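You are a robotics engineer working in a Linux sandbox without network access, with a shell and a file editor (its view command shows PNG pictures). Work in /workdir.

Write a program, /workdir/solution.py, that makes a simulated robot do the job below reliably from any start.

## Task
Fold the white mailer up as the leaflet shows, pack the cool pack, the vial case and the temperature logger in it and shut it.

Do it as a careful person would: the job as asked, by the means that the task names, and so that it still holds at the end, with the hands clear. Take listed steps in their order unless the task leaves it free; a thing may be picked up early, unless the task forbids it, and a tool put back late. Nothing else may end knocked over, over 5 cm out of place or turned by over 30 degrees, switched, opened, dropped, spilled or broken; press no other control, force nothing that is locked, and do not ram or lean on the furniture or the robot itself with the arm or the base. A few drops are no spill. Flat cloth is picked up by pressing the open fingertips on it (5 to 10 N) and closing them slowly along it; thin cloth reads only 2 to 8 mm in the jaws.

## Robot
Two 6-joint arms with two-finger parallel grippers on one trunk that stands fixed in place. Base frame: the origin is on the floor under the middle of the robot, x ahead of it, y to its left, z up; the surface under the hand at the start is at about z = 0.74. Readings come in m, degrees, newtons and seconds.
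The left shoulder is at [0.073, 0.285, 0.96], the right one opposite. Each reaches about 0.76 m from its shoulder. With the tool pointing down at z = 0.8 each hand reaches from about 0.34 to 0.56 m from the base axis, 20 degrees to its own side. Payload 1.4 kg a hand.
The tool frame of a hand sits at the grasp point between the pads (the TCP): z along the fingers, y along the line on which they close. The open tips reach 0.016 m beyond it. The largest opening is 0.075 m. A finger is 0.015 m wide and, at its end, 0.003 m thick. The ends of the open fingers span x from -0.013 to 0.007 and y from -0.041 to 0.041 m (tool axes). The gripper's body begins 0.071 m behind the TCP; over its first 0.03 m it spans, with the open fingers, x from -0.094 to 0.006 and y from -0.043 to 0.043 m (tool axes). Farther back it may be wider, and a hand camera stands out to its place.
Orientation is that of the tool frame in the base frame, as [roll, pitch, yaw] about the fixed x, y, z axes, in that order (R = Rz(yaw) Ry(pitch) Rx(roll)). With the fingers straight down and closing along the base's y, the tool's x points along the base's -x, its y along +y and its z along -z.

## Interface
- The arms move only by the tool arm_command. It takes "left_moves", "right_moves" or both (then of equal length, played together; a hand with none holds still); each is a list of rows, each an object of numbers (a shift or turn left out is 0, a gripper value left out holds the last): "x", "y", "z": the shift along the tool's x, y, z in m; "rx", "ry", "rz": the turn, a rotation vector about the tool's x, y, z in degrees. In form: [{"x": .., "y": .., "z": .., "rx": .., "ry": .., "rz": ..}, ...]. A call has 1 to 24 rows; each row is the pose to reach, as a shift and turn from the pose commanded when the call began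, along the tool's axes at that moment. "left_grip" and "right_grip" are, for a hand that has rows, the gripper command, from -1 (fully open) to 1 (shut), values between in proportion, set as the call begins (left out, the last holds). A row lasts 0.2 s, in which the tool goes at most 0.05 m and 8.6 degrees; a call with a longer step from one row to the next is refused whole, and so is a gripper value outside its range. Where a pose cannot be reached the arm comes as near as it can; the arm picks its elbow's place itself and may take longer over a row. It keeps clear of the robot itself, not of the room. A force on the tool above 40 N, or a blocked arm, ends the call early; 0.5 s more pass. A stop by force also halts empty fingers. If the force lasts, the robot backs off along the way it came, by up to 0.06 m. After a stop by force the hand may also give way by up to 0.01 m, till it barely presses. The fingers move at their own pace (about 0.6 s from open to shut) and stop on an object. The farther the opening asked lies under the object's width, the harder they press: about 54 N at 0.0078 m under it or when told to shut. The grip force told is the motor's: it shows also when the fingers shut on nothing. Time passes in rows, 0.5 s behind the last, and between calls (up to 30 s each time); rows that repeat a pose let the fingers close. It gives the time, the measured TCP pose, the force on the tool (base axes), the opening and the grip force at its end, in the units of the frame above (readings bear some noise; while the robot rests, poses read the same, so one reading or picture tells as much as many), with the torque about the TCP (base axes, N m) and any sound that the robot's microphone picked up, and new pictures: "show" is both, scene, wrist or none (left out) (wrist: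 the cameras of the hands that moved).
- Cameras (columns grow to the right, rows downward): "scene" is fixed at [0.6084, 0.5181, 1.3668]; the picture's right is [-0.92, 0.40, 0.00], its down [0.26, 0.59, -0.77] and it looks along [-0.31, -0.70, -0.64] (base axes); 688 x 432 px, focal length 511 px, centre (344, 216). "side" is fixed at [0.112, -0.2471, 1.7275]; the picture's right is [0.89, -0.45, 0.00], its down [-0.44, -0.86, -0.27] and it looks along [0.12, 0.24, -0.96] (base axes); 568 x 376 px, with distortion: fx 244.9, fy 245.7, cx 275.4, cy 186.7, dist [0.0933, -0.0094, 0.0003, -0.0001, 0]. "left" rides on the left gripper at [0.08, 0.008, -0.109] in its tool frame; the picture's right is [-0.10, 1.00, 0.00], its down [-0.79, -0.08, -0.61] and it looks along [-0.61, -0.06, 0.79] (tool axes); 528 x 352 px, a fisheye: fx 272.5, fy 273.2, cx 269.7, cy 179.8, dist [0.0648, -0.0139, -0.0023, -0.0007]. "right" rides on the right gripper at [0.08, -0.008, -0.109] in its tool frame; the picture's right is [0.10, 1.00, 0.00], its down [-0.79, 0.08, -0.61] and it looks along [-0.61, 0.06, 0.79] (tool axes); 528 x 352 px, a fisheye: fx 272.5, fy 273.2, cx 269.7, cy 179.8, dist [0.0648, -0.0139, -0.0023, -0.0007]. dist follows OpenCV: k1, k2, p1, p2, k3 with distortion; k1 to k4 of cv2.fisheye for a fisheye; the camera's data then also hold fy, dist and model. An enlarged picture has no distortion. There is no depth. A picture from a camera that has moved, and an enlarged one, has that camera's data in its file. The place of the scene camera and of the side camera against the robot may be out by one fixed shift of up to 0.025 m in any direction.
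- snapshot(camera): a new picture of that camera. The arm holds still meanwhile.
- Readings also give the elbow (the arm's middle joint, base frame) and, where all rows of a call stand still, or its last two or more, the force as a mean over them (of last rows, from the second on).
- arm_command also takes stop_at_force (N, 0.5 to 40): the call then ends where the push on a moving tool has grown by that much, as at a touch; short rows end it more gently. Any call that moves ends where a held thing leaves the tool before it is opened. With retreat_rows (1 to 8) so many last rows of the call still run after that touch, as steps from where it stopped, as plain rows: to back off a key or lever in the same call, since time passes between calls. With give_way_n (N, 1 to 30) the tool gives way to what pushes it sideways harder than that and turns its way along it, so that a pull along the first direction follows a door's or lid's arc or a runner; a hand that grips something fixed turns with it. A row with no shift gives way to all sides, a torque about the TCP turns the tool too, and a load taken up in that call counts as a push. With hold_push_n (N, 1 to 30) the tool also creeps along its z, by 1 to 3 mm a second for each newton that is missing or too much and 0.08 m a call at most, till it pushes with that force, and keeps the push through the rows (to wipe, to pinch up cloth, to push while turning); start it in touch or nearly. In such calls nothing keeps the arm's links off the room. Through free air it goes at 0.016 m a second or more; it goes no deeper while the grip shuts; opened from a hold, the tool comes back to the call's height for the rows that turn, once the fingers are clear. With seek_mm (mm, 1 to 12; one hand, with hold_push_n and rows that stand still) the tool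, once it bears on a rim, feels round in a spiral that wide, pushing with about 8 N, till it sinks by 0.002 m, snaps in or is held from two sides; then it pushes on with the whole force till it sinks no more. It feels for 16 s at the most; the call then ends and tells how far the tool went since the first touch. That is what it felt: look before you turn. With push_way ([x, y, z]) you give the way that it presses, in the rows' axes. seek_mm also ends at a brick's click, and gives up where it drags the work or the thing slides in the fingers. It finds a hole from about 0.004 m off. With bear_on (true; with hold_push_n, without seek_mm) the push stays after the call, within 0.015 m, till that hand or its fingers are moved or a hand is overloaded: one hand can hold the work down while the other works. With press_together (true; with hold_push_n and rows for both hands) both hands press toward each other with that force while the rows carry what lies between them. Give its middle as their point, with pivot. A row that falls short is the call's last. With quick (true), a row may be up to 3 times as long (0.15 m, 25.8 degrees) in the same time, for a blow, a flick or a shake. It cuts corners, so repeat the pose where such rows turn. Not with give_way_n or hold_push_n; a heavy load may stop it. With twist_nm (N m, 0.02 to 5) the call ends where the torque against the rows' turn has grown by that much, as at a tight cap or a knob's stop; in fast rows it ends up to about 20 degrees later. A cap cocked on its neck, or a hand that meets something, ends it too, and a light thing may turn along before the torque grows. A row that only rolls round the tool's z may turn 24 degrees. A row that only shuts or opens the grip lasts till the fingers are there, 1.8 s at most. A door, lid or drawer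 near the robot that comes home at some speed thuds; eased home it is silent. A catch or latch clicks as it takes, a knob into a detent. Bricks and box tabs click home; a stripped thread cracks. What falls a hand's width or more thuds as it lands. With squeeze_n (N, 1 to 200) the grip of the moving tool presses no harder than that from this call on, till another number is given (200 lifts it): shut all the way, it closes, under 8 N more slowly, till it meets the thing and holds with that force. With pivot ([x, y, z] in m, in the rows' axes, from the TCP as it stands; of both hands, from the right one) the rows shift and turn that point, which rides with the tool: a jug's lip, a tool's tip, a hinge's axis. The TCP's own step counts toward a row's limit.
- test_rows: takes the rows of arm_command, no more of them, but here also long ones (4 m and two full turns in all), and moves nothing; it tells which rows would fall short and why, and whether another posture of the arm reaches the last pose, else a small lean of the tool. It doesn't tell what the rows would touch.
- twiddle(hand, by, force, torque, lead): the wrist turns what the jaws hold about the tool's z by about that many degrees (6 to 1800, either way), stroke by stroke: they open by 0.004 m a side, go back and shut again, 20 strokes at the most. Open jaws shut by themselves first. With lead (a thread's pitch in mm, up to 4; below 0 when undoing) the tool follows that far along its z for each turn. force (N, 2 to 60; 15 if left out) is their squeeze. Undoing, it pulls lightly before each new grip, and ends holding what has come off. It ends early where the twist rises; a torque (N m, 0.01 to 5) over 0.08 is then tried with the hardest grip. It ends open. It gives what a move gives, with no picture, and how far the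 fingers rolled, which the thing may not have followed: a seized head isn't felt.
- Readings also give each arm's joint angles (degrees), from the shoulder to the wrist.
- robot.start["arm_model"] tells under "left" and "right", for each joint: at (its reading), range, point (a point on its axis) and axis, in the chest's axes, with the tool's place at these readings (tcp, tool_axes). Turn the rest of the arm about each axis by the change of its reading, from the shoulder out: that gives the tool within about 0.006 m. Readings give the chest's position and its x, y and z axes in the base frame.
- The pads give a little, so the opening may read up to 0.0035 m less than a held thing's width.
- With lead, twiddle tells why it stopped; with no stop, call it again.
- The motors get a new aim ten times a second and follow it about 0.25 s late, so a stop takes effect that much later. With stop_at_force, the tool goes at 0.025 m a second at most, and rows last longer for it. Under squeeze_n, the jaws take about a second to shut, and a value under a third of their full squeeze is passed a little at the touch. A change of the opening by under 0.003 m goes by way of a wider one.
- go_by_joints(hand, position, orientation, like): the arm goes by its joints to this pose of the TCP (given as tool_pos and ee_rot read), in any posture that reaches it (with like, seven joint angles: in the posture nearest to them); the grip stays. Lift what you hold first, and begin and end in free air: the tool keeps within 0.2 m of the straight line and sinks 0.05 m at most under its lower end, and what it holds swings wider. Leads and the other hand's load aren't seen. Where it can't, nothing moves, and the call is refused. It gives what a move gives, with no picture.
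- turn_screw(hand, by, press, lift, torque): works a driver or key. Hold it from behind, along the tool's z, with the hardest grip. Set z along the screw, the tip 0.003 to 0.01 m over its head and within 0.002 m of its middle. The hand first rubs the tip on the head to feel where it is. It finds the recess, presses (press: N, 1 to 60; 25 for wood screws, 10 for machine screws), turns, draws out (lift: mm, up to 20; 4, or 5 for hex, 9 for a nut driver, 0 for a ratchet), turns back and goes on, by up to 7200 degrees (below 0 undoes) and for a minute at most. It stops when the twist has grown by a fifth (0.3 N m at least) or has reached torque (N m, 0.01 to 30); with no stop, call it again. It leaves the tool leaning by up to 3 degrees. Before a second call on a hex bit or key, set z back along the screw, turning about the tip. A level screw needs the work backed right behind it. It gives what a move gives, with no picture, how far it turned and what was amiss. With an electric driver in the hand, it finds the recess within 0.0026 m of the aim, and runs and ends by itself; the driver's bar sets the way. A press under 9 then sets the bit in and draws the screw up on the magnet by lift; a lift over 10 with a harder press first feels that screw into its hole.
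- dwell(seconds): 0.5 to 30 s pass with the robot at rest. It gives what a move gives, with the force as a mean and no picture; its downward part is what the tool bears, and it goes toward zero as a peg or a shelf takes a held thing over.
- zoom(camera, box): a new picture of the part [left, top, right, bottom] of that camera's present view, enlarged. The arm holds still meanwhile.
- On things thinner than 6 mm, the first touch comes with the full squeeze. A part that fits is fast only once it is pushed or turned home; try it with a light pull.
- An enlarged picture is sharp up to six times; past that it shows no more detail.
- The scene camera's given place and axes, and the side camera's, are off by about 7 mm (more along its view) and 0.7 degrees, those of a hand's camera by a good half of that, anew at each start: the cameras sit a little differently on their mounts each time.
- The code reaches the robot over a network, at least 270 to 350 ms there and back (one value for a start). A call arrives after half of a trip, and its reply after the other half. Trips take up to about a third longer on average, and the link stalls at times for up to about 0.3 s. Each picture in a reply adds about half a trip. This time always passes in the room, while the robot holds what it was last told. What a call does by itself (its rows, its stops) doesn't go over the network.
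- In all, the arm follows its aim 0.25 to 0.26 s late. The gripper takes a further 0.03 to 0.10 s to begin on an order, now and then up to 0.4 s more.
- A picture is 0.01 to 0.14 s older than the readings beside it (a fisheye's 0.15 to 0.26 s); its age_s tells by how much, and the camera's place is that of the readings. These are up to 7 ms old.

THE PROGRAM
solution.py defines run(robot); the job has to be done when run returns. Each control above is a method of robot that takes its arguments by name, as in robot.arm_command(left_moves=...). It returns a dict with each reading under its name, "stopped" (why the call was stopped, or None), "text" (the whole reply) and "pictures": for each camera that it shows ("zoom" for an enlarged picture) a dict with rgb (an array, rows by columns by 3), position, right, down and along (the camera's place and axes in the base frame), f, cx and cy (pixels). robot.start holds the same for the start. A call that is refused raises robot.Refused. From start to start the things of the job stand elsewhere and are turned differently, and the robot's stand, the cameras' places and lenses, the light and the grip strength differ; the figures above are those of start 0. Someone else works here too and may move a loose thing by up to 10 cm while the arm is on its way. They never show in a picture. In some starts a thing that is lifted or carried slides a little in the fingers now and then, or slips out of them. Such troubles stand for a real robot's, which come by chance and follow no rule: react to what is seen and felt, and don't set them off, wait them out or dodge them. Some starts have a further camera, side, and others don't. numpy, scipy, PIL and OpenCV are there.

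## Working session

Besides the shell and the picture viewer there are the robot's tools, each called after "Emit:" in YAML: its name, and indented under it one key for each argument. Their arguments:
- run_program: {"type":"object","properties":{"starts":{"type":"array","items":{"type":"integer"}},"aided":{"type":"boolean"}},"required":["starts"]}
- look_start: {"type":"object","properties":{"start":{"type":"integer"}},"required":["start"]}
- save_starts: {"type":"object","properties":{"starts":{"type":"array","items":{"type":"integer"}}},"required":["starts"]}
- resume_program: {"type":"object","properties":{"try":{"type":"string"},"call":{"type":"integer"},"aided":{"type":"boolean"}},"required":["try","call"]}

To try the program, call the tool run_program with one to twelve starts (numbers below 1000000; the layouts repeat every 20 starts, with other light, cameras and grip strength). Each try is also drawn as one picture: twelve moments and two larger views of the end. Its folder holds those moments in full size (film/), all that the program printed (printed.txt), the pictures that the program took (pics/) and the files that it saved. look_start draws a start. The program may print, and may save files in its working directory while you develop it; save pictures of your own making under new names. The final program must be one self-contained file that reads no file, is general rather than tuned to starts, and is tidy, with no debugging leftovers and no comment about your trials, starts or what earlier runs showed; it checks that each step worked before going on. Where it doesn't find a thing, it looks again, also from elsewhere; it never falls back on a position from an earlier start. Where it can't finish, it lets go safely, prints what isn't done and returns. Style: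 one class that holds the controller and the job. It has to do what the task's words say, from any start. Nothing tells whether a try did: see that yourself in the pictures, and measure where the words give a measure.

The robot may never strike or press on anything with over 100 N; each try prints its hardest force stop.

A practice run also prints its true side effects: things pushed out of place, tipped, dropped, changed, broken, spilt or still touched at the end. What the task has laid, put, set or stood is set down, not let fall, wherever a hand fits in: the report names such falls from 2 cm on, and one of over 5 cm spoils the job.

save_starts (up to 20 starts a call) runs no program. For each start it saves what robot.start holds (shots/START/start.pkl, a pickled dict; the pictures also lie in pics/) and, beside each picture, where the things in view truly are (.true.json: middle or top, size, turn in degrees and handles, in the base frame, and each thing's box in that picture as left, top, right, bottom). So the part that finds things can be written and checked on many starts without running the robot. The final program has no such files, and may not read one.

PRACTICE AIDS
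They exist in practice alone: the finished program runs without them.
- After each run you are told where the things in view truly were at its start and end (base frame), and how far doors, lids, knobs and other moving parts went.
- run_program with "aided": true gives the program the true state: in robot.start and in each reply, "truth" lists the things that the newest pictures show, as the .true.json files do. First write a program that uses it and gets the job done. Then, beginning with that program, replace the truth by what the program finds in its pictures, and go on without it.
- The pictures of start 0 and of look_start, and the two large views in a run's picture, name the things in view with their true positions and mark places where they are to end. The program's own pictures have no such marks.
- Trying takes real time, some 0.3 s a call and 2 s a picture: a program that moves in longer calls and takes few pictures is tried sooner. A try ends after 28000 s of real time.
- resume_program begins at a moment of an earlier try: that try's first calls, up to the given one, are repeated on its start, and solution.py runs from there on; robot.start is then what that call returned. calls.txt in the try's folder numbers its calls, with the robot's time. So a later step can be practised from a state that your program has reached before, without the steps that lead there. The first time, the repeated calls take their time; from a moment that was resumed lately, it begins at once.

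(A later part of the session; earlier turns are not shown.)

```bash
cd /workdir; ls; wc -l src/*.py main.py; cat build.sh; cat solution.py
```

```text
__pycache__
body.py
build.sh
cal9.pkl
calib.py
cam.py
check.py
dev.py
devwrap.py
dg.sh
ed.py
exp1.py
exp2.py
exp3.py
fake.py
g1.py
g2.py
g3.py
g4.py
gapinfo.py
geo.py
items.json
job.py
k1.py
k2.py
k3.py
k4.py
k5.py
kin.py
kpfit.py
last.sh
look.py
mail.py
main.py
model.py
pics
poses.json
q1.py
q10.py
q2.py
q3.py
q4.py
q5.py
q6.py
q7.py
q8.py
q9.py
rect.py
runs
s1.py
s2.py
s3.py
s4.py
s5.py
s6.py
s7.py
s8.py
sheet.py
shots
solution.py
src
start0
t1.py
t2.py
t3.py
t4.py
t5.py
t6.py
t7.py
t8.py
t9.py
top.py
top2.py
v
x9.pkl
   299 src/a_base.py
    74 src/b_course.py
   328 src/b_vision.py
   388 src/c_control.py
   289 src/d_items.py
   383 src/e_folds.py
    98 src/f_job.py
     4 src/z_run.py
  1863 main.py
  3726 total
#!/bin/bash
cat /workdir/src/[a-z]_*.py > /workdir/main.py
import sys; sys.path.insert(0,'/workdir')
from devwrap import *
def run(robot): run_all(robot)
```

```bash
cd /workdir; cat src/a_base.py src/c_control.py
```

```text
"""Folds a flat mailer box, packs three things in it and shuts it.

Lengths are in mm, forces in N, angles in degrees (joint angles in radians). The mailer's frame has its
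origin in the middle of the base, with u toward the lid, v to the left and w up.

Both arms are calibrated against the flat blank with their own cameras. A model of the hinged card is
fitted to new pictures before and after each step. Pushes come from the softness of the joints: the
command is laid beyond the contact by as much as gives the wanted force.
"""
import itertools
from collections import namedtuple
from types import SimpleNamespace

import cv2
import numpy as np
from scipy.optimize import least_squares
from scipy.spatial.transform import Rotation

HANDS = ("left", "right")
SIDE = {"left": 1, "right": -1}
OTHER = {"left": "right", "right": "left"}
WALLS = ("back", "front")
U, V, UP = np.eye(3)
TABLE = 740.0  # the calibration puts the table top at this height
OPEN = 75.0
FINGERTIP = np.array([-1, 0, 16.0])  # the middle of the shut fingers' end, in tool axes

JOINTS = [0, 1, 3, 4, 5, 6]  # the third reading is no joint
STIFFNESS = np.array([80, 80, 80, 10, 10, 10]) * 1000.0  # N mm per radian
FLEX = np.array([0.03, 0.03, 0.03, 0.13, 0.13, 0.13])  # share of a joint's give that its reading misses
DROOP = np.array([0, 12, 12, 85, 60, 0]) * 1e-6  # unread bend under the hand's weight, per mm of lever
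# Spread of an arm's errors: joint zeros, shift and turn of its base, shift and turn of its camera, droop.
ARM_SPREAD = np.r_[[0.01] * 3, [0.04] * 3, [3] * 3, [0.006] * 3, 3, 3, 6, [0.007] * 3, 0.3]

Way = namedtuple("Way", "pose force point")  # tool pose, push, and the tool's point that pushes
Panel = namedtuple("Panel", "parent hinge outward outline")


# ---------------------------------------------------------------- geometry

def cos(angle):
    return np.cos(np.radians(angle))


def sin(angle):
    return np.sin(np.radians(angle))


def ray(angle):
    return np.array([cos(angle), sin(angle)])


def unit(vector):
    return np.asarray(vector, float) / np.linalg.norm(vector)


def turn(axis, radians):
    k = np.array([[0, -axis[2], axis[1]], [axis[2], 0, -axis[0]], [-axis[1], axis[0], 0]])
    return np.eye(3) + np.sin(radians) * k + (1 - np.cos(radians)) * k @ k


def rotvec(rotation):
    return Rotation.from_matrix(rotation).as_rotvec()


def pose(position, rotation=np.eye(3)):
    result = np.eye(4)
    result[:3, :3], result[:3, 3] = rotation, position
    return result


def small_pose(six):
    return pose(six[:3], Rotation.from_rotvec(six[3:]).as_matrix())


def on_table(place):
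    """The pose of a thing at (x, y, yaw)."""
    return pose((place[0], place[1], TABLE), turn(UP, np.radians(place[2])))


def apply(frame, points):
    return np.asarray(points, float) @ frame[:3, :3].T + frame[:3, 3]


def unapply(frame, points):
    return (np.asarray(points, float) - frame[:3, 3]) @ frame[:3, :3]


def axes(z, x):
    """The orientation with this z axis and with its x axis as near to x as can be."""
    z = unit(z)
    x = unit(x - z * (z @ x))
    return np.stack([x, np.cross(z, x), z], 1)


def tilt(front=0.0, out=0.0):
    """The direction of fingers whose hand leans toward the robot and to its own side."""
    return np.array([np.tan(np.radians(front)), -np.tan(np.radians(out)), -1.0])


def apart(a, b):
    """Distance and angle between two poses."""
    return np.linalg.norm(a[:3, 3] - b[:3, 3]), np.degrees(np.linalg.norm(rotvec(a[:3, :3].T @ b[:3, :3])))


def between(a, b, share):
    rotation = Rotation.from_rotvec(share * rotvec(a.pose[:3, :3].T @ b.pose[:3, :3])).as_matrix()
    position, force, point = (p + (q - p) * share for p, q in
                              ((a.pose[:3, 3], b.pose[:3, 3]), (a.force, b.force), (a.point, b.point)))
    return Way(pose(position, a.pose[:3, :3] @ rotation), force, point)


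def grid(*ranges):
    return np.stack(np.meshgrid(*ranges, indexing="ij"), -1).reshape(-1, len(ranges))


# ---------------------------------------------------------------- arms

def make_arm(start, hand):
    model = start["arm_model"][hand]
    chest = 1000 * np.array([0, 0, start["chest position"][2]])
    arm = SimpleNamespace(
        zero=np.radians(model["at"])[JOINTS], limits=np.radians(model["range"])[JOINTS],
        points=1000 * np.array(model["point"])[JOINTS] + chest, axes=[unit(model["axis"][j]) for j in JOINTS],
        tool=pose(1000 * np.array(model["tcp"]) + chest, axes(model["tool_axes"][2], model["tool_axes"][0])),
        errors=np.zeros(len(ARM_SPREAD)), width=OPEN)
    arm.sent = arm.joints = read_joints(start, hand)
    picture = start["pictures"][hand]
    camera = pose(1000 * np.array(picture["position"]), axes(picture["along"], picture["right"]))
    arm.mount = np.linalg.inv(chain(arm, arm.joints)[0]) @ camera
    arm.way = Way(tool_pose(arm, arm.joints), np.zeros(3), np.zeros(3))
    return arm


def read_joints(reply, hand):
    return np.radians(reply[hand + "_joint angles"])[JOINTS]


def chain(arm, joints):
    """The tool pose by the robot's own model, and a point and the direction of each joint axis."""
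    frame, points, directions = np.eye(4), [], []
    for point, axis, angle in zip(arm.points, arm.axes, joints - arm.zero):
        points.append(apply(frame, point))
        directions.append(frame[:3, :3] @ axis)
        rotation = turn(axis, angle)
        frame = frame @ pose(point - rotation @ point, rotation)
    return frame @ arm.tool, np.array(points), np.array(directions)


def levers(arm, joints, point):
    """How a point of the tool moves for each joint, per radian."""
    tool, points, directions = chain(arm, joints)
    return np.cross(directions, apply(tool, point) - points)


def unread(arm, joints):
    """What the joints are truly turned by beyond their readings."""
    return arm.errors[:6] - (1 + arm.errors[18]) * DROOP * levers(arm, joints, (-40, 0, -110))[:, 2]


def tool_pose(arm, joints):
    return small_pose(arm.errors[6:12]) @ chain(arm, joints + unread(arm, joints))[0]


def camera_mount(arm):
    return arm.mount @ small_pose(arm.errors[12:18])


def solve_joints(arm, goal, seed):
    """The readings at which the tool truly has this pose, and by how much they miss it."""
    goal = np.linalg.inv(small_pose(arm.errors[6:12])) @ goal
    joints = seed + unread(arm, seed)
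    for _ in range(25):
        tool, points, directions = chain(arm, joints)
        miss = np.r_[goal[:3, 3] - tool[:3, 3], 200 * rotvec(goal[:3, :3] @ tool[:3, :3].T)]
        if np.linalg.norm(miss) < 0.02:
            break
        jacobian = np.vstack([np.cross(directions, tool[:3, 3] - points).T, 200 * directions.T])
        step = np.linalg.solve(jacobian.T @ jacobian + 10 * np.eye(6), jacobian.T @ miss)
        joints = joints + step * min(1, 0.3 / np.abs(step).max())
        joints[2] = max(joints[2], 0.5)  # keeps the elbow bent
    return joints - unread(arm, joints - arm.errors[:6]), np.linalg.norm(miss)


def spare_turn(arm, joints):
    """How far the joints are from the nearest of their limits."""
    return np.degrees(min((joints - arm.limits[:, 0]).min(), (arm.limits[:, 1] - joints).min()))


def finger_points():
    """Points on the shut fingers, in tool axes from their tip."""
    points = []
    for back in np.arange(0, 70, 2.0):
        thick = np.interp(back, [0, 28, 68], [3, 7, 24])
        for x in np.linspace(np.interp(back, [0, 50, 60, 70], [-7, -52, -69, -94]), 6, 12):
            points += [(x, thick, -back), (x, -thick, -back)]
    return np.array(points)


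FINGERS = finger_points()
# Balls round the hand in tool axes: the open fingers' roots, the rail's corners, the camera and the wrist.
HAND_BALLS = np.array([(x, side * y, z, 0) for x in (-95, 6) for side in (-1, 1) for y, z in ((60, -54), (43, -84))]
                      + [(89, 0, -121, 24), (-44, 0, -115, 32), (-44, 0, -170, 32)], float)
PLATFORM = np.array([(-140, -430, 800), (150, 430, 855)])  # the corners of the plate that carries the arms


# ---------------------------------------------------------------- the mailer's shape

def mailer_panels():
    """The panels of the flat blank; each hangs on its parent by a crease through `hinge`."""
    def mirrored(half):
        return np.vstack([half, (np.array(half) * [1, -1])[::-1]])

    notch = [(-110, 0) + 10.5 * ray(a) for a in (15, 45, 70, 90)]
    corner = [(241, 56) + 22 * ray(a) for a in (90, 67.5, 45, 22.5, 0)]
    ear = np.array([(108.5, 90), (107, 113), (93, 138), (59, 138), (55, 134.5), (55, 90)])
    wing = [(113.5, 82.3), (114.5, 90), (119, 100), (127, 110), (138, 120), (155.5, 132.5), (186.5, 132.5),
            (204, 82.3)]
    panels = {
        "base": Panel(None, None, None, mirrored([(-51.5, 93.4), (51.5, 93.4)])),
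        "front": Panel("base", -51.5 * U, -U, mirrored(notch + [(-110, 91), (-51.5, 91)])),
        "back": Panel("base", 51.5 * U, U, mirrored([(51.5, 91), (110.4, 91)])),
        "lid": Panel("back", 110.4 * U, U, mirrored([(110.4, 82.3), (210, 82.3)])),
        "tuck": Panel("lid", 210 * U, U, mirrored([(210, 78)] + corner))}
    for hand, side in SIDE.items():
        for name, parent, hinge, outline in (
                ("front ear", "front", 90, ear * [-1, 1]),
                ("back ear", "back", 90, ear),
                ("wing", "lid", 82.3, wing),
                ("wall", "base", 93.4, [(-52.7, 93.4), (-52.7, 152.4), (52.7, 152.4), (52.7, 93.4)]),
                ("top", hand + " wall", 152.4, [(-48.3, 152.4), (-48.3, 159), (48.3, 159), (48.3, 152.4)]),
                ("inner", hand + " top", 159, [(-48, 159), (-45.7, 216.5), (-10, 216.5), (-8, 219.5), (8, 219.5),
                                               (10, 216.5), (45.7, 216.5), (48, 159)])):
            panels[f"{hand} {name}"] = Panel(parent, hinge * side * V, side * V, np.array(outline) * [1, side])
    return panels


PANELS = mailer_panels()
HINGES = list(PANELS)[1:]
ERECTED = np.array([[(-55, -97, 0), (55, 97, 62)], [(45, -133, 62), (80, 133, 215)]])  # blocks round tray and lid


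def panel_raster():
    raster = np.zeros((600, 600), np.uint8)
    for number, panel in enumerate(PANELS.values()):
        cv2.fillPoly(raster, [np.round(16 * (panel.outline + 300)).astype(np.int32)], number + 1, shift=4)
    return raster.astype(int) - 1


RASTER = panel_raster()


def panel_at(flat):
    """The number of the panel at these points of the flat blank, or -1."""
    cell = np.clip(np.round(flat[..., :2] + 300), 0, 599).astype(int)
    return RASTER[cell[..., 1], cell[..., 0]]


def rim_samples():
    """Points along all edges of the panels: panel, place, outward normal and whether the card is cut there."""
    numbers, points, normals = [], [], []
    for number, panel in enumerate(PANELS.values()):
        ends = list(zip(panel.outline, np.roll(panel.outline, -1, 0)))
        sense = np.sign(sum(a[0] * b[1] - a[1] * b[0] for a, b in ends))
        for a, b in ends:
            length, along = np.linalg.norm(b - a), unit(b - a)
            for s in np.linspace(3, length - 3, max(2, int(length / 5))) if length > 8 else ():
                numbers.append(number)
                points.append([*(a + s * along), 1.5])
                normals.append([sense * along[1], -sense * along[0], 0])
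    points, normals = np.array(points), np.array(normals)
    return SimpleNamespace(panel=np.array(numbers), point=points, normal=normals,
                           cut=panel_at(points + 1.8 * normals) < 0)


RIM = rim_samples()


def panel_frames(angles):
    """For each panel, what takes its points from the flat blank to the folded mailer."""
    frames = {"base": np.eye(4)}
    for name in HINGES:
        parent, hinge, outward, _ = PANELS[name]
        rotation, hinge = turn((outward[1], -outward[0], 0), np.radians(angles[name])), hinge + 1.5 * UP
        frames[name] = frames[parent] @ pose(hinge - rotation @ hinge, rotation)
    return np.array(list(frames.values()))


def folded(frames, numbers, flat):
    return np.einsum("nij,nj->ni", frames[numbers, :3, :3], flat) + frames[numbers, :3, 3]


def first_hit(frames, eye, points):
    """The share of the way from the eye to each point at which the card is met (inf where it isn't)."""
    start = (eye - frames[:, None, :3, 3]) @ frames[:, :3, :3]
    step = (points - eye) @ frames[:, :3, :3]
    share = (1.5 - start[..., 2]) / (step[..., 2] + 1e-9)
    met = panel_at(start[..., :2] + share[..., None] * step[..., :2]) == np.arange(len(frames))[:, None]
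    return np.where(met & (share > 0), share, np.inf).min(0)


# ---------------------------------------------------------------- the controller and the job

WORLD = on_table((0, 0, 0))
WORK_X = 395.0  # both hands reach every fold while the base's middle lies here
MAP_STEP = 5.0
MAP_X, MAP_Y = np.arange(100, 900, MAP_STEP), np.arange(-600, 600, MAP_STEP)
NO_PUSH = np.zeros(3)
LEAFLET_LEAN = 22
HOVER, CARRY = 65.0, 28.0  # heights for looking at a thing and for carrying it over the others
ITEM_SQUEEZE = 20
SLIDE_PUSH = 7.0
DRAG, DRAG_PUSH = 65.0, 5.0
# Fingertip places over the table, with the tool's z and x: for an overview, and leaning as the folds do.
SURVEY = (((290, 150, 200), tilt(0, 0), -U),
          ((380, 140, 170), tilt(0, 8), V),
          ((420, 200, 220), tilt(14, 0), -U),
          ((400, 290, 190), tilt(0, -10), -U * 0.3 - V),
          ((330, 130, 120), tilt(0, 20), V - U))
SEARCH = (((270, 330, 170), tilt(0, 0), -U),
          ((330, 380, 190), tilt(0, -12), -V),
          ((500, 340, 180), tilt(22, 0), -U),
          ((480, 160, 180), tilt(20, 10), V - U))
CLOSE_UPS = (((350, 140, 70), tilt(0, 0), -U),
             ((400, 120, 90), tilt(28, 40), -U),
             ((440, 130, 70), tilt(0, 52), -U),
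             ((370, 110, 80), tilt(5, 35), V),
             ((340, 120, 80), tilt(28, 18), V))
# Where the hands' cameras watch the mailer from, what they aim at, and the share of its edges that has to be found.
LOOKOUTS = (((-130, 200, 235), (10, 60, 22), 0.45), ((-185, 150, 250), (10, 50, 40), 0.4),
            ((-70, 270, 270), (15, 50, 30), 0.3))


def hovering(tool):
    """The pose above a grasp from which the camera sees the thing and what lies round it."""
    return pose(HOVER * UP - 45 * tool[:3, 2] * (1, 1, 0)) @ tool


def distances(shapes):
    """For each spot of the map, how far it is from the hulls of these sets of points."""
    clear = np.ones((len(MAP_X), len(MAP_Y)), np.uint8)
    for shape in shapes:
        cells = np.round((shape[:, [1, 0]] - [MAP_Y[0], MAP_X[0]]) / MAP_STEP).astype(np.int32)
        cv2.fillConvexPoly(clear, cv2.convexHull(cells), 0)
    return MAP_STEP * cv2.distanceTransform(clear, cv2.DIST_L2, 5)


def margin(name, place, area):
    """How far a thing that lies at this place keeps out of an area, given as a map of distances."""
    cells = (item_corners(ITEMS[name].size, place)[:, :2] - [MAP_X[0], MAP_Y[0]]) / MAP_STEP
    cells = np.clip(np.round(cells).astype(int), 0, np.array(area.shape) - 1)
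    return area[cells[:, 0], cells[:, 1]].min()
< truncated lines 353-424 >
... hand in paths:
            arm = self.arms[hand]
            joints = arm.joints
            for row in rows:
                way = row[hand]
                joints, miss = solve_joints(arm, way.pose, joints)
                if miss > 8 or spare_turn(arm, joints) < -8:
                    raise RuntimeError(f"the {hand} hand can't reach that far")
                give = levers(arm, joints + arm.errors[:6], way.point) @ way.force * (1 + FLEX) / STIFFNESS
                row[hand] = way, joints, np.clip(joints + give, *(arm.limits + [0.01, -0.01]).T)
        return rows + [rows[-1]] * hold

    def next_rows(self, rows):
        """Takes one call's rows from the list, with more put in where the command would step too far."""
        sent, taken = {hand: self.arms[hand].sent for hand in rows[0]}, []
        while rows and len(taken) < 24:
            row = rows[0]
            steps = [apart(*(chain(self.arms[hand], joints)[0] for joints in (sent[hand], row[hand][2])))
                     for hand in row]
            excess = np.max(np.array(steps) / [48, 8.3])
            if excess > 1:
                row = {hand: (way, joints, sent[hand] + (goal - sent[hand]) * 0.85 / excess)
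                       for hand, (way, joints, goal) in row.items()}
            else:
                rows.pop(0)
            taken.append(row)
            sent = {hand: row[hand][2] for hand in row}
        return taken

    def send(self, rows, options):
        moves = {}
        for hand in rows[0]:
            arm = self.arms[hand]
            origin = np.linalg.inv(chain(arm, arm.sent)[0])
            shifts = [origin @ chain(arm, row[hand][2])[0] for row in rows]
            moves[hand + "_moves"] = [
                dict(zip(("x", "y", "z", "rx", "ry", "rz"),
                         np.r_[shift[:3, 3] / 1000, np.degrees(rotvec(shift[:3, :3]))].tolist())) for shift in shifts]
        self.reply = self.robot.arm_command(**moves, **options)
        self.clicked |= "click" in str(self.reply.get("heard"))
        for hand, (way, joints, sent) in rows[-1].items():
            self.arms[hand].way, self.arms[hand].joints, self.arms[hand].sent = way, joints, sent

    def play(self, paths, widths=None, step=30, twist=7, hold=0, show=None, **options):
        """Moves the hands along their paths together. The jaws set out for their widths at the start."""
        rows = self.plan(paths, step, twist, hold)
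        for hand, width in (widths or {}).items():
            self.arms[hand].width = width
            options[hand + "_grip"] = float(np.clip(1 - 2 * width / OPEN, -1, 1))
        restarts = 0
        while rows:
            taken = self.next_rows(rows)
            self.send(taken, {**options, "show": show} if show and not rows else options)
            stopped = self.reply["stopped"]
            short = [hand for hand in paths if f"{hand} hand out of reach" in self.reply["text"]]
            for hand in HANDS if stopped else short:
                self.arms[hand].sent = read_joints(self.reply, hand)
                self.adrift.add(hand)
            if stopped and "left the tool" in stopped and not self.load and restarts < 3:
                restarts += 1  # springy card sets this stop off as well
                rows = taken[int(stopped.split("row ")[1].split()[0]) - 1:] + rows
                for hand in paths:
                    if 20 < self.arms[hand].width < OPEN - 5:
                        options[hand + "_grip"] = float(max(1 - 2 * (self.opening(hand) + 3.5) / OPEN, -1))
                for hand in set(HANDS) - set(paths):
                    self.play({hand: [self.arms[hand].way]})
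            elif stopped or short:
                for hand in HANDS if stopped else short:
                    arm = self.arms[hand]
                    arm.joints, arm.way = arm.sent, Way(self.measured(hand), NO_PUSH, arm.way.point)
                raise RuntimeError(stopped or f"the {short[0]} hand fell short of its pose")

    def anchor(self):
        """Commands the poses that are read, since a stop leaves the commands that all shifts count from unknown."""
        for hand in HANDS:
            if hand in self.adrift:
                self.arms[hand].sent = read_joints(self.reply, hand)
                self.reply = self.robot.go_by_joints(
                    hand=hand, position=list(self.reply[hand + "_tool_pos"]), orientation=list(self.reply[hand + "_ee_rot"]),
                    like=list(self.reply[hand + "_joint angles"]))
                self.adrift.remove(hand)

    def move(self, hand, *path, width=None, **options):
        self.play({hand: path}, None if width is None else {hand: width}, **options)

    def shifted(self, hand, shift, way=None):
        """The hand's waypoint without its push, shifted in the base frame."""
        way = way or self.arms[hand].way
        return Way(pose(shift) @ way.pose, NO_PUSH, way.point)

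    def settle(self, hand, way, along=(1, 1, 1), within=0.7):
        """Goes to a waypoint and makes up for what friction leaves along these axes."""
        self.move(hand, way, hold=1)
        for _ in range(2):
            miss = (apply(way.pose, way.point) - apply(self.measured(hand), way.point)) * along
            if np.linalg.norm(miss) > within:
                self.move(hand, self.shifted(hand, 0.8 * miss)._replace(force=way.force), hold=1)

    def lifting(self, hand, height):
        return [self.shifted(hand, 0 * UP), self.shifted(hand, height * UP)]

    def nearby(self, nearest):
        """A frame at the mailer, or as near to it as leaves both hands room, square to the robot."""
        return on_table((*np.clip(self.place[:2], (nearest, -130), (430, 70)), 0))

    def home(self, hand):
        return self.way(hand, (-70, 250, 150), -UP, V - U, frame=self.nearby(370))

    def beside_lid(self, hand):
        return self.way(hand, (0, 270, 110), tilt(15, 0), -U, frame=self.nearby(380))

    def detour(self, hand, *tools):
        """The waypoint that leads round the upright lid, if the hand or one of these poses lies beyond it."""
        beyond = any(unapply(self.box, tool[:3, 3])[0] > 45 for tool in (self.arms[hand].way.pose, *tools))
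        return [self.beside_lid(hand)] if beyond and self.angles["back"] > 60 else []

    # ------------------------------------------------------------ looking

    def aimed(self, hand, eye, target):
        """The waypoint at which the hand's camera sits at eye and sees the target above the fingers."""
        rotation = axes(np.array(target, float) - eye, -UP) @ turn(V, np.radians(21))
        return self.way(hand, eye + rotation @ (-81, 0, 125), rotation[:, 2], rotation[:, 0], frame=self.nearby(290))

    def view(self, hand):
        arm, joints = self.arms[hand], read_joints(self.reply, hand)
        return make_view(self.reply["pictures"][hand], hand, joints, tool_pose(arm, joints) @ camera_mount(arm))

    def take_views(self, paths):
        self.play(paths, dict.fromkeys(paths, OPEN), step=45, twist=8, hold=2, show="wrist")
        views = [self.view(hand) for hand in paths]
        self.anchor()
        return views

    def tour(self, stops):
        """Pictures of both hands from each of these fingertip places and leans over the table."""
        views = []
        for position, z, x in stops:
            ways = {hand: self.way(hand, position, z, x, frame=WORLD) for hand in HANDS}
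            views += self.take_views({hand: [*self.detour(hand, way.pose), way] for hand, way in ways.items()})
        return views

    def sight_blank(self, view, place):
        """The camera's pose against the flat blank, with a matrix that weighs an error in that pose."""
        place, _ = search_mailer([view], place, self.angles, 40, 9)
        fit = fit_mailer([view], place, self.angles, 1e-3, {}, (20, 6), (10, 8, 6, 4, 3, 3, 2, 2))
        if fit.met < 50 or fit.share < 0.5:
            return None
        spread = 0.2 * fit.covariance[3:, 3:] + np.diag([0.8] * 3 + [0.17] * 3) ** 2
        return SimpleNamespace(hand=view.hand, joints=view.joints, weight=np.linalg.inv(np.linalg.cholesky(spread)),
                               camera=np.linalg.inv(on_table(place)) @ fit.cameras[0])

    def calibrate(self, views):
        """Fits the errors of both arms, and the blank's place, to all pictures of the flat blank, if it's seen."""
        sightings = [s for s in (self.sight_blank(view, self.place) for view in views) if s]
        if min(sum(s.hand == hand for s in sightings) for hand in HANDS) < 2:
            return False
        self.blank_sightings.append((self.place, sightings))
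        tips = {}
        for view in views:
            guesses = project(view, fingertip_points(), self.arms[view.hand].mount)
            self.fingertips[view.hand].append([find_fingertip(view, guess) for guess in guesses])
            tips[view.hand] = sight_lines(view, np.ma.median(np.ma.masked_invalid(self.fingertips[view.hand]), 0)
                                          .filled(np.nan))
        count = len(ARM_SPREAD)

        def misses(x):
            result = []
            for hand, errors in zip(HANDS, x[:2 * count].reshape(2, -1)):
                self.arms[hand].errors = errors * ARM_SPREAD
                lines = unapply(camera_mount(self.arms[hand]), fingertip_points())
                lines /= np.linalg.norm(lines, axis=1, keepdims=True)
                result += [errors, np.nan_to_num(lines - tips[hand]).ravel() / 0.001]
            for place, (_, group) in zip(x[2 * count:].reshape(-1, 3), self.blank_sightings):
                for seen in group:
                    arm = self.arms[seen.hand]
                    miss = np.linalg.inv(on_table(place) @ seen.camera) @ tool_pose(arm, seen.joints) @ camera_mount(arm)
                    miss = seen.weight @ np.r_[miss[:3, 3], np.degrees(rotvec(miss[:3, :3]))]
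                    result.append(miss / (1 + miss @ miss / 40) ** 0.25)
            return np.concatenate(result)

        first = [self.arms[hand].errors / ARM_SPREAD for hand in HANDS] + [place for place, _ in self.blank_sightings]
        best = least_squares(misses, np.concatenate(first), method="lm", ftol=1e-4).x
        misses(best)
        self.place = best[-3:]
        for view in views:
            view.camera = tool_pose(self.arms[view.hand], view.joints) @ camera_mount(self.arms[view.hand])
        for arm in self.arms.values():
            arm.way = arm.way._replace(pose=tool_pose(arm, arm.joints))
        return True

    def find_items(self, views, names):
        """Takes for each thing the sighting that most views agree on."""
        for name in names:
            sightings = [s for view in views for s in sight_item(view, ITEMS[name]) if s.place[1] < self.left]
            if sightings:
                weights = np.array([1 / (1 + s.miss ** 2) / s.distance ** 2 for s in sightings])
                places = np.array([s.place for s in sightings])
                agree = np.linalg.norm(places[:, None, :2] - places[:, :2], axis=2) < 25
                self.items[name] = places[np.argmax(agree @ weights + weights)]

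    def map_table(self, views):
        """Maps how much free table there is round each spot, and where it ends in front, behind and on the left."""
        cells = grid(MAP_X, MAP_Y, [TABLE]).reshape(len(MAP_X), len(MAP_Y), 3)
        free = np.any([sample(view.card, project(view, cells)) < -0.5 for view in views], 0)
        covered = panel_at(unapply(self.box, cells)) >= 0
        for place in self.items.values():
            covered |= np.linalg.norm(cells[..., :2] - place[:2], axis=2) < 45
        free = (free | cv2.dilate(covered.astype(np.uint8), np.ones((5, 5))).astype(bool)).astype(np.uint8)
        free = cv2.morphologyEx(free, cv2.MORPH_CLOSE, np.ones((3, 3)))
        barred = MAP_X[free[:, np.abs(MAP_Y) < 140].mean(1) < 0.85]
        self.near = barred[barred < self.place[0]].max(initial=MAP_X[0])
        self.far = barred[barred > self.place[0] + 100].min(initial=MAP_X[-1])
        barred = MAP_Y[free[(MAP_X > max(self.near + 20, 230)) & (MAP_X < self.far - 20)].mean(0) < 0.88]
        self.left = barred[barred > 330].min(initial=MAP_Y[-1])
        free[:, MAP_Y >= self.left - 15] = 0
        self.room = MAP_STEP * cv2.distanceTransform(np.pad(free, 1), cv2.DIST_L2, 5)[1:-1, 1:-1]

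    def survey(self):
        """Finds the blank, the things and the free table, and calibrates the arms."""
        self.anchor()
        views = []
        for stops in (SURVEY, SEARCH):
            views += self.tour(stops)
            self.place, _ = search_mailer(views[:4] if stops is SURVEY else views, (400, 0, 0), self.angles, 260, 180)
            if self.calibrate(views):
                break
        else:
            raise RuntimeError("the flat mailer can't be found")
        self.find_items(views, ITEMS)
        self.map_table(views)

    def look(self, expected=None):
        """Finds the mailer's place and shape. The expected angles are tried beside those last seen."""
        views, expected = [], expected or {}
        for eye, target, share in LOOKOUTS:
            views += self.take_views({hand: [*self.detour(hand), self.aimed(hand, eye, target)] for hand in HANDS})
            fit = self.fit_state(views, expected)
            if fit.share > share:
                self.place, self.angles = fit.place, fit.angles
                for hand, wall in itertools.product(filter(self.is_locked, HANDS), WALLS):
                    self.angles[f"{hand} {wall} ear"] = 90.0  # hidden inside the wall
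                self.packed |= {name for name, item in ITEMS.items() if any(self.is_inside(view, item) for view in views)}
                return
            expected = {**self.angles, **expected}
        raise RuntimeError("the mailer's shape can't be made out")

    def is_inside(self, view, item):
        """Whether the picture shows a thing between the finished side walls."""
        outlines = [unapply(self.box, on_level(view, outline, 3 + item.size[2]))[:, :2].astype(np.float32)
                    for outline in colour_patches(view, item)]
        return all(map(self.is_locked, HANDS)) and any(
            (np.abs(outline).max(0) < (62, 92)).all() and cv2.contourArea(cv2.convexHull(outline)) > 400
            for outline in outlines)

    def fit_state(self, views, expected):
        for view in views[-2:]:
            add_evidence(view, self.place, self.near, self.far)
        guesses = [self.angles, {**self.angles, **expected}]
        if all(abs(self.angles[name] - angle) < 20 for name, angle in expected.items()):
            guesses.pop()
        fixed = {f"{hand} {part}" for hand in filter(self.is_locked, HANDS) for part in LOCKED_SIDE if part != "wall"}
        least = {name: min(self.angles[name], 90) - 25 for name in ("tuck", "left wing", "right wing")}
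        return max((fit_shape(views, self.place, guess, expected, fixed, least) for guess in guesses),
                   key=lambda fit: fit.score)
```

```bash
cd /workdir; sed -n 52,128p src/c_control.py; cat src/f_job.py src/z_run.py
```

```text
    cells = np.clip(np.round(cells).astype(int), 0, np.array(area.shape) - 1)
    return area[cells[:, 0], cells[:, 1]].min()


class Packer:
    """Drives both arms and does the job. A step that fails raises RuntimeError."""

    def __init__(self, robot):
        self.robot = robot
        self.reply = robot.start
        self.arms = {hand: make_arm(robot.start, hand) for hand in HANDS}
        for hand, arm in self.arms.items():
            arm.rest = solve_joints(arm, pose((380, 300 * SIDE[hand], 830), axes(-UP, -U)), arm.joints)[0]
        self.place = np.zeros(3)  # x, y and yaw of the mailer
        self.angles = dict.fromkeys(HINGES, 0.0)
        self.items = {}  # x, y and yaw of each thing that lies on the table
        self.blank_sightings = []  # a list of camera poses for each place in which the flat blank has lain
        self.fingertips = {hand: [] for hand in HANDS}
        self.room, self.near, self.far, self.left = None, -np.inf, np.inf, np.inf  # the free table
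        self.packed = set()
        self.adrift = set(HANDS)
        self.load = None  # hand, name and grasp while a thing is carried
        self.attempt = 0  # how often the present step has been tried
        self.clicked = False  # whether a tab was heard to go home

    # ------------------------------------------------------------ moving

    @property
    def box(self):
        return on_table(self.place)

    def way(self, hand, position, z, x, force=NO_PUSH, finger=None, width=0.0, frame=None):
        """A waypoint of the fingertips in the mailer's frame, mirrored so that v > 0 is the hand's own side.

        With finger, it is the pad of the finger on that side that is placed, for jaws open by width.
        """
        frame = self.box if frame is None else frame
        mirror = np.array([1, SIDE[hand], 1])
        rotation = axes(mirror * z, mirror * x)
        across = 0 if finger is None else np.sign(rotation[:, 1] @ (mirror * finger)) * width / 2
        point = FINGERTIP + across * V
        return Way(frame @ pose(mirror * position - rotation @ point, rotation),
                   frame[:3, :3] @ (mirror * force), point)

    def measured(self, hand):
        arm, joints = self.arms[hand], read_joints(self.reply, hand)
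        return tool_pose(arm, joints - FLEX * (arm.sent - joints))

    def tip(self, hand, tool=None):
        """Where the last waypoint's point has got to, or lies for this tool pose, in the mirrored mailer frame."""
        tool = self.measured(hand) if tool is None else tool
        return unapply(self.box, apply(tool, self.arms[hand].way.point)) * [1, SIDE[hand], 1]

    def opening(self, hand):
        return 1000 * self.reply[hand + "_gripper_width"]

    def softness(self, hand, direction):
        """By how many mm the pushing point gives way along a direction for each newton."""
        arm = self.arms[hand]
        direction = self.box[:3, :3] @ (direction * [1, SIDE[hand], 1])
        return np.sum((levers(arm, arm.joints, arm.way.point) @ direction) ** 2 * (1 + FLEX) / STIFFNESS)

    def plan(self, paths, step, twist, hold):
        """Cuts the hands' paths into rows; a row holds waypoint, joints and command of each hand."""
        now, rows = {hand: self.arms[hand].way for hand in paths}, []
        for leg in range(max(map(len, paths.values()))):
            goal, count = {hand: path[min(leg, len(path) - 1)] for hand, path in paths.items()}, 1
            for hand in paths:
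                distance, angle = apart(now[hand].pose, goal[hand].pose)
                load = np.linalg.norm(now[hand].force - goal[hand].force)
                count = max(count, int(np.ceil(max((distance + 4 * load) / step, (angle + 1.3 * load) / twist))))
            rows += [{hand: between(now[hand], goal[hand], (k + 1) / count) for hand in paths} for k in range(count)]
            now = goal
        for hand in paths:
            arm = self.arms[hand]
            joints = arm.joints
            for row in rows:

    # ------------------------------------------------------------ the job

    def achieve(self, goal, done, expected, station, *action, tries=4):
        """Repeats an action, with a new look after each try, until its goal is seen to be reached."""
        for self.attempt in range(tries):
            if done():
                return
            try:
                self.bring_to(station)
                action[0](*action[1:])
            except (RuntimeError, self.robot.Refused) as trouble:
                print(f"Trying again for {goal}: {trouble}")
                self.clear_hands()
            self.look(expected)
        if not done():
            raise RuntimeError(f"gave up on {goal}")

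    def beyond(self, angle, *names):
        return lambda: all(self.angles[name] >= angle for name in names)

    def side_angle(self, hand):
        return sum(self.angles[f"{hand} {name}"] for name in ("wall", "top", "inner"))

    def is_locked(self, hand):
        return self.side_angle(hand) > 245 and self.angles[hand + " wall"] > 82

    def prepare(self):
        self.survey()
        flat = self.station(288, farthest=360)
        self.make_room(flat)
        self.look()
        self.bring_to(flat)
        self.calibrate(self.tour(CLOSE_UPS))

    def lift_lid(self):
        def attempt():
            if self.angles["right wing"] < 7 or self.attempt % 3 == 2:
                self.pry_wing()
            else:
                self.raise_lid()

        self.achieve("a lifted lid", self.beyond(30, "back"), {"back": 42, "right wing": 12},
                     self.station(288, farthest=360), attempt, tries=8)

    def pry_walls(self):
        self.achieve("a lifted front wall", self.beyond(4.5, "front"), {"front": 7}, self.station(0, 130, 402),
                     self.pry_front, tries=6)
        for hand in HANDS:
            self.achieve(f"a lifted {hand} side", lambda: self.side_angle(hand) > 9, {hand + " inner": 15},
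                         self.station(farthest=402), self.pry_side, hand, tries=6)

    def raise_walls(self):
        for wall, station, action in (("front", self.station(farthest=402), self.fold_front),
                                      ("back", self.station(205), self.fold_back)):
            expected = {wall: 88, f"left {wall} ear": -35, f"right {wall} ear": -35, "lid": self.angles["lid"]}
            self.achieve(f"an upright {wall} wall", self.beyond(80, wall), expected, station, action)

    def turn_ears(self):
        for hand in HANDS[::-1]:
            ears = [f"{hand} {wall} ear" for wall in WALLS]
            self.achieve(f"turned-in {hand} ears", self.beyond(EAR_ANGLE, *ears), dict.fromkeys([*ears, *WALLS], 85),
                         self.station(188), self.holding, self.fold_ears, hand)

    def lock_sides(self):
        for hand in HANDS:
            expected = dict.fromkeys([f"{hand} wall", f"{hand} top", f"{hand} inner", *WALLS], 88)
            self.achieve(f"a locked {hand} side", lambda: self.is_locked(hand), expected, self.station(),
                         self.holding, self.fold_side, hand)

    def pack_all(self):
        for name in SLOTS:
            self.achieve(f"a packed {name}", lambda: name in self.packed, {}, self.station(), self.pack, name, tries=6)

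    def turn_flaps(self):
        for hand in HANDS:
            self.achieve(f"a folded {hand} wing", self.beyond(82, hand + " wing"), {hand + " wing": 88}, self.station(),
                         self.holding, self.fold_wing, hand)
        self.achieve("a folded tuck flap", self.beyond(42, "tuck"), {"tuck": 50, "lid": self.angles["lid"]},
                     self.station(), self.holding, self.fold_tuck, "right")

    def shut(self):
        self.achieve("a shut lid", self.beyond(82, "lid"), {"lid": 90, "tuck": 88}, self.station(), self.shut_lid, "right")

    def do_job(self):
        steps = {"making room": self.prepare, "lifting the lid": self.lift_lid, "lifting the walls' edges": self.pry_walls,
                 "raising the front and back walls": self.raise_walls, "turning the ears in": self.turn_ears,
                 "locking the side walls": self.lock_sides, "packing": self.pack_all,
                 "folding the wings and the tuck flap": self.turn_flaps, "shutting the lid": self.shut}
        for number, step in enumerate(steps.values()):
            try:
                step()
            except (RuntimeError, self.robot.Refused) as trouble:
                print(f"Stopped: {trouble}. Not done: {', '.join(list(steps)[number:])}.")
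                self.clear_hands()
                return
        self.play({hand: [self.home(hand)] for hand in HANDS})
        print("The mailer is folded, packed and shut.")


def run(robot):
    Packer(robot).do_job()
```

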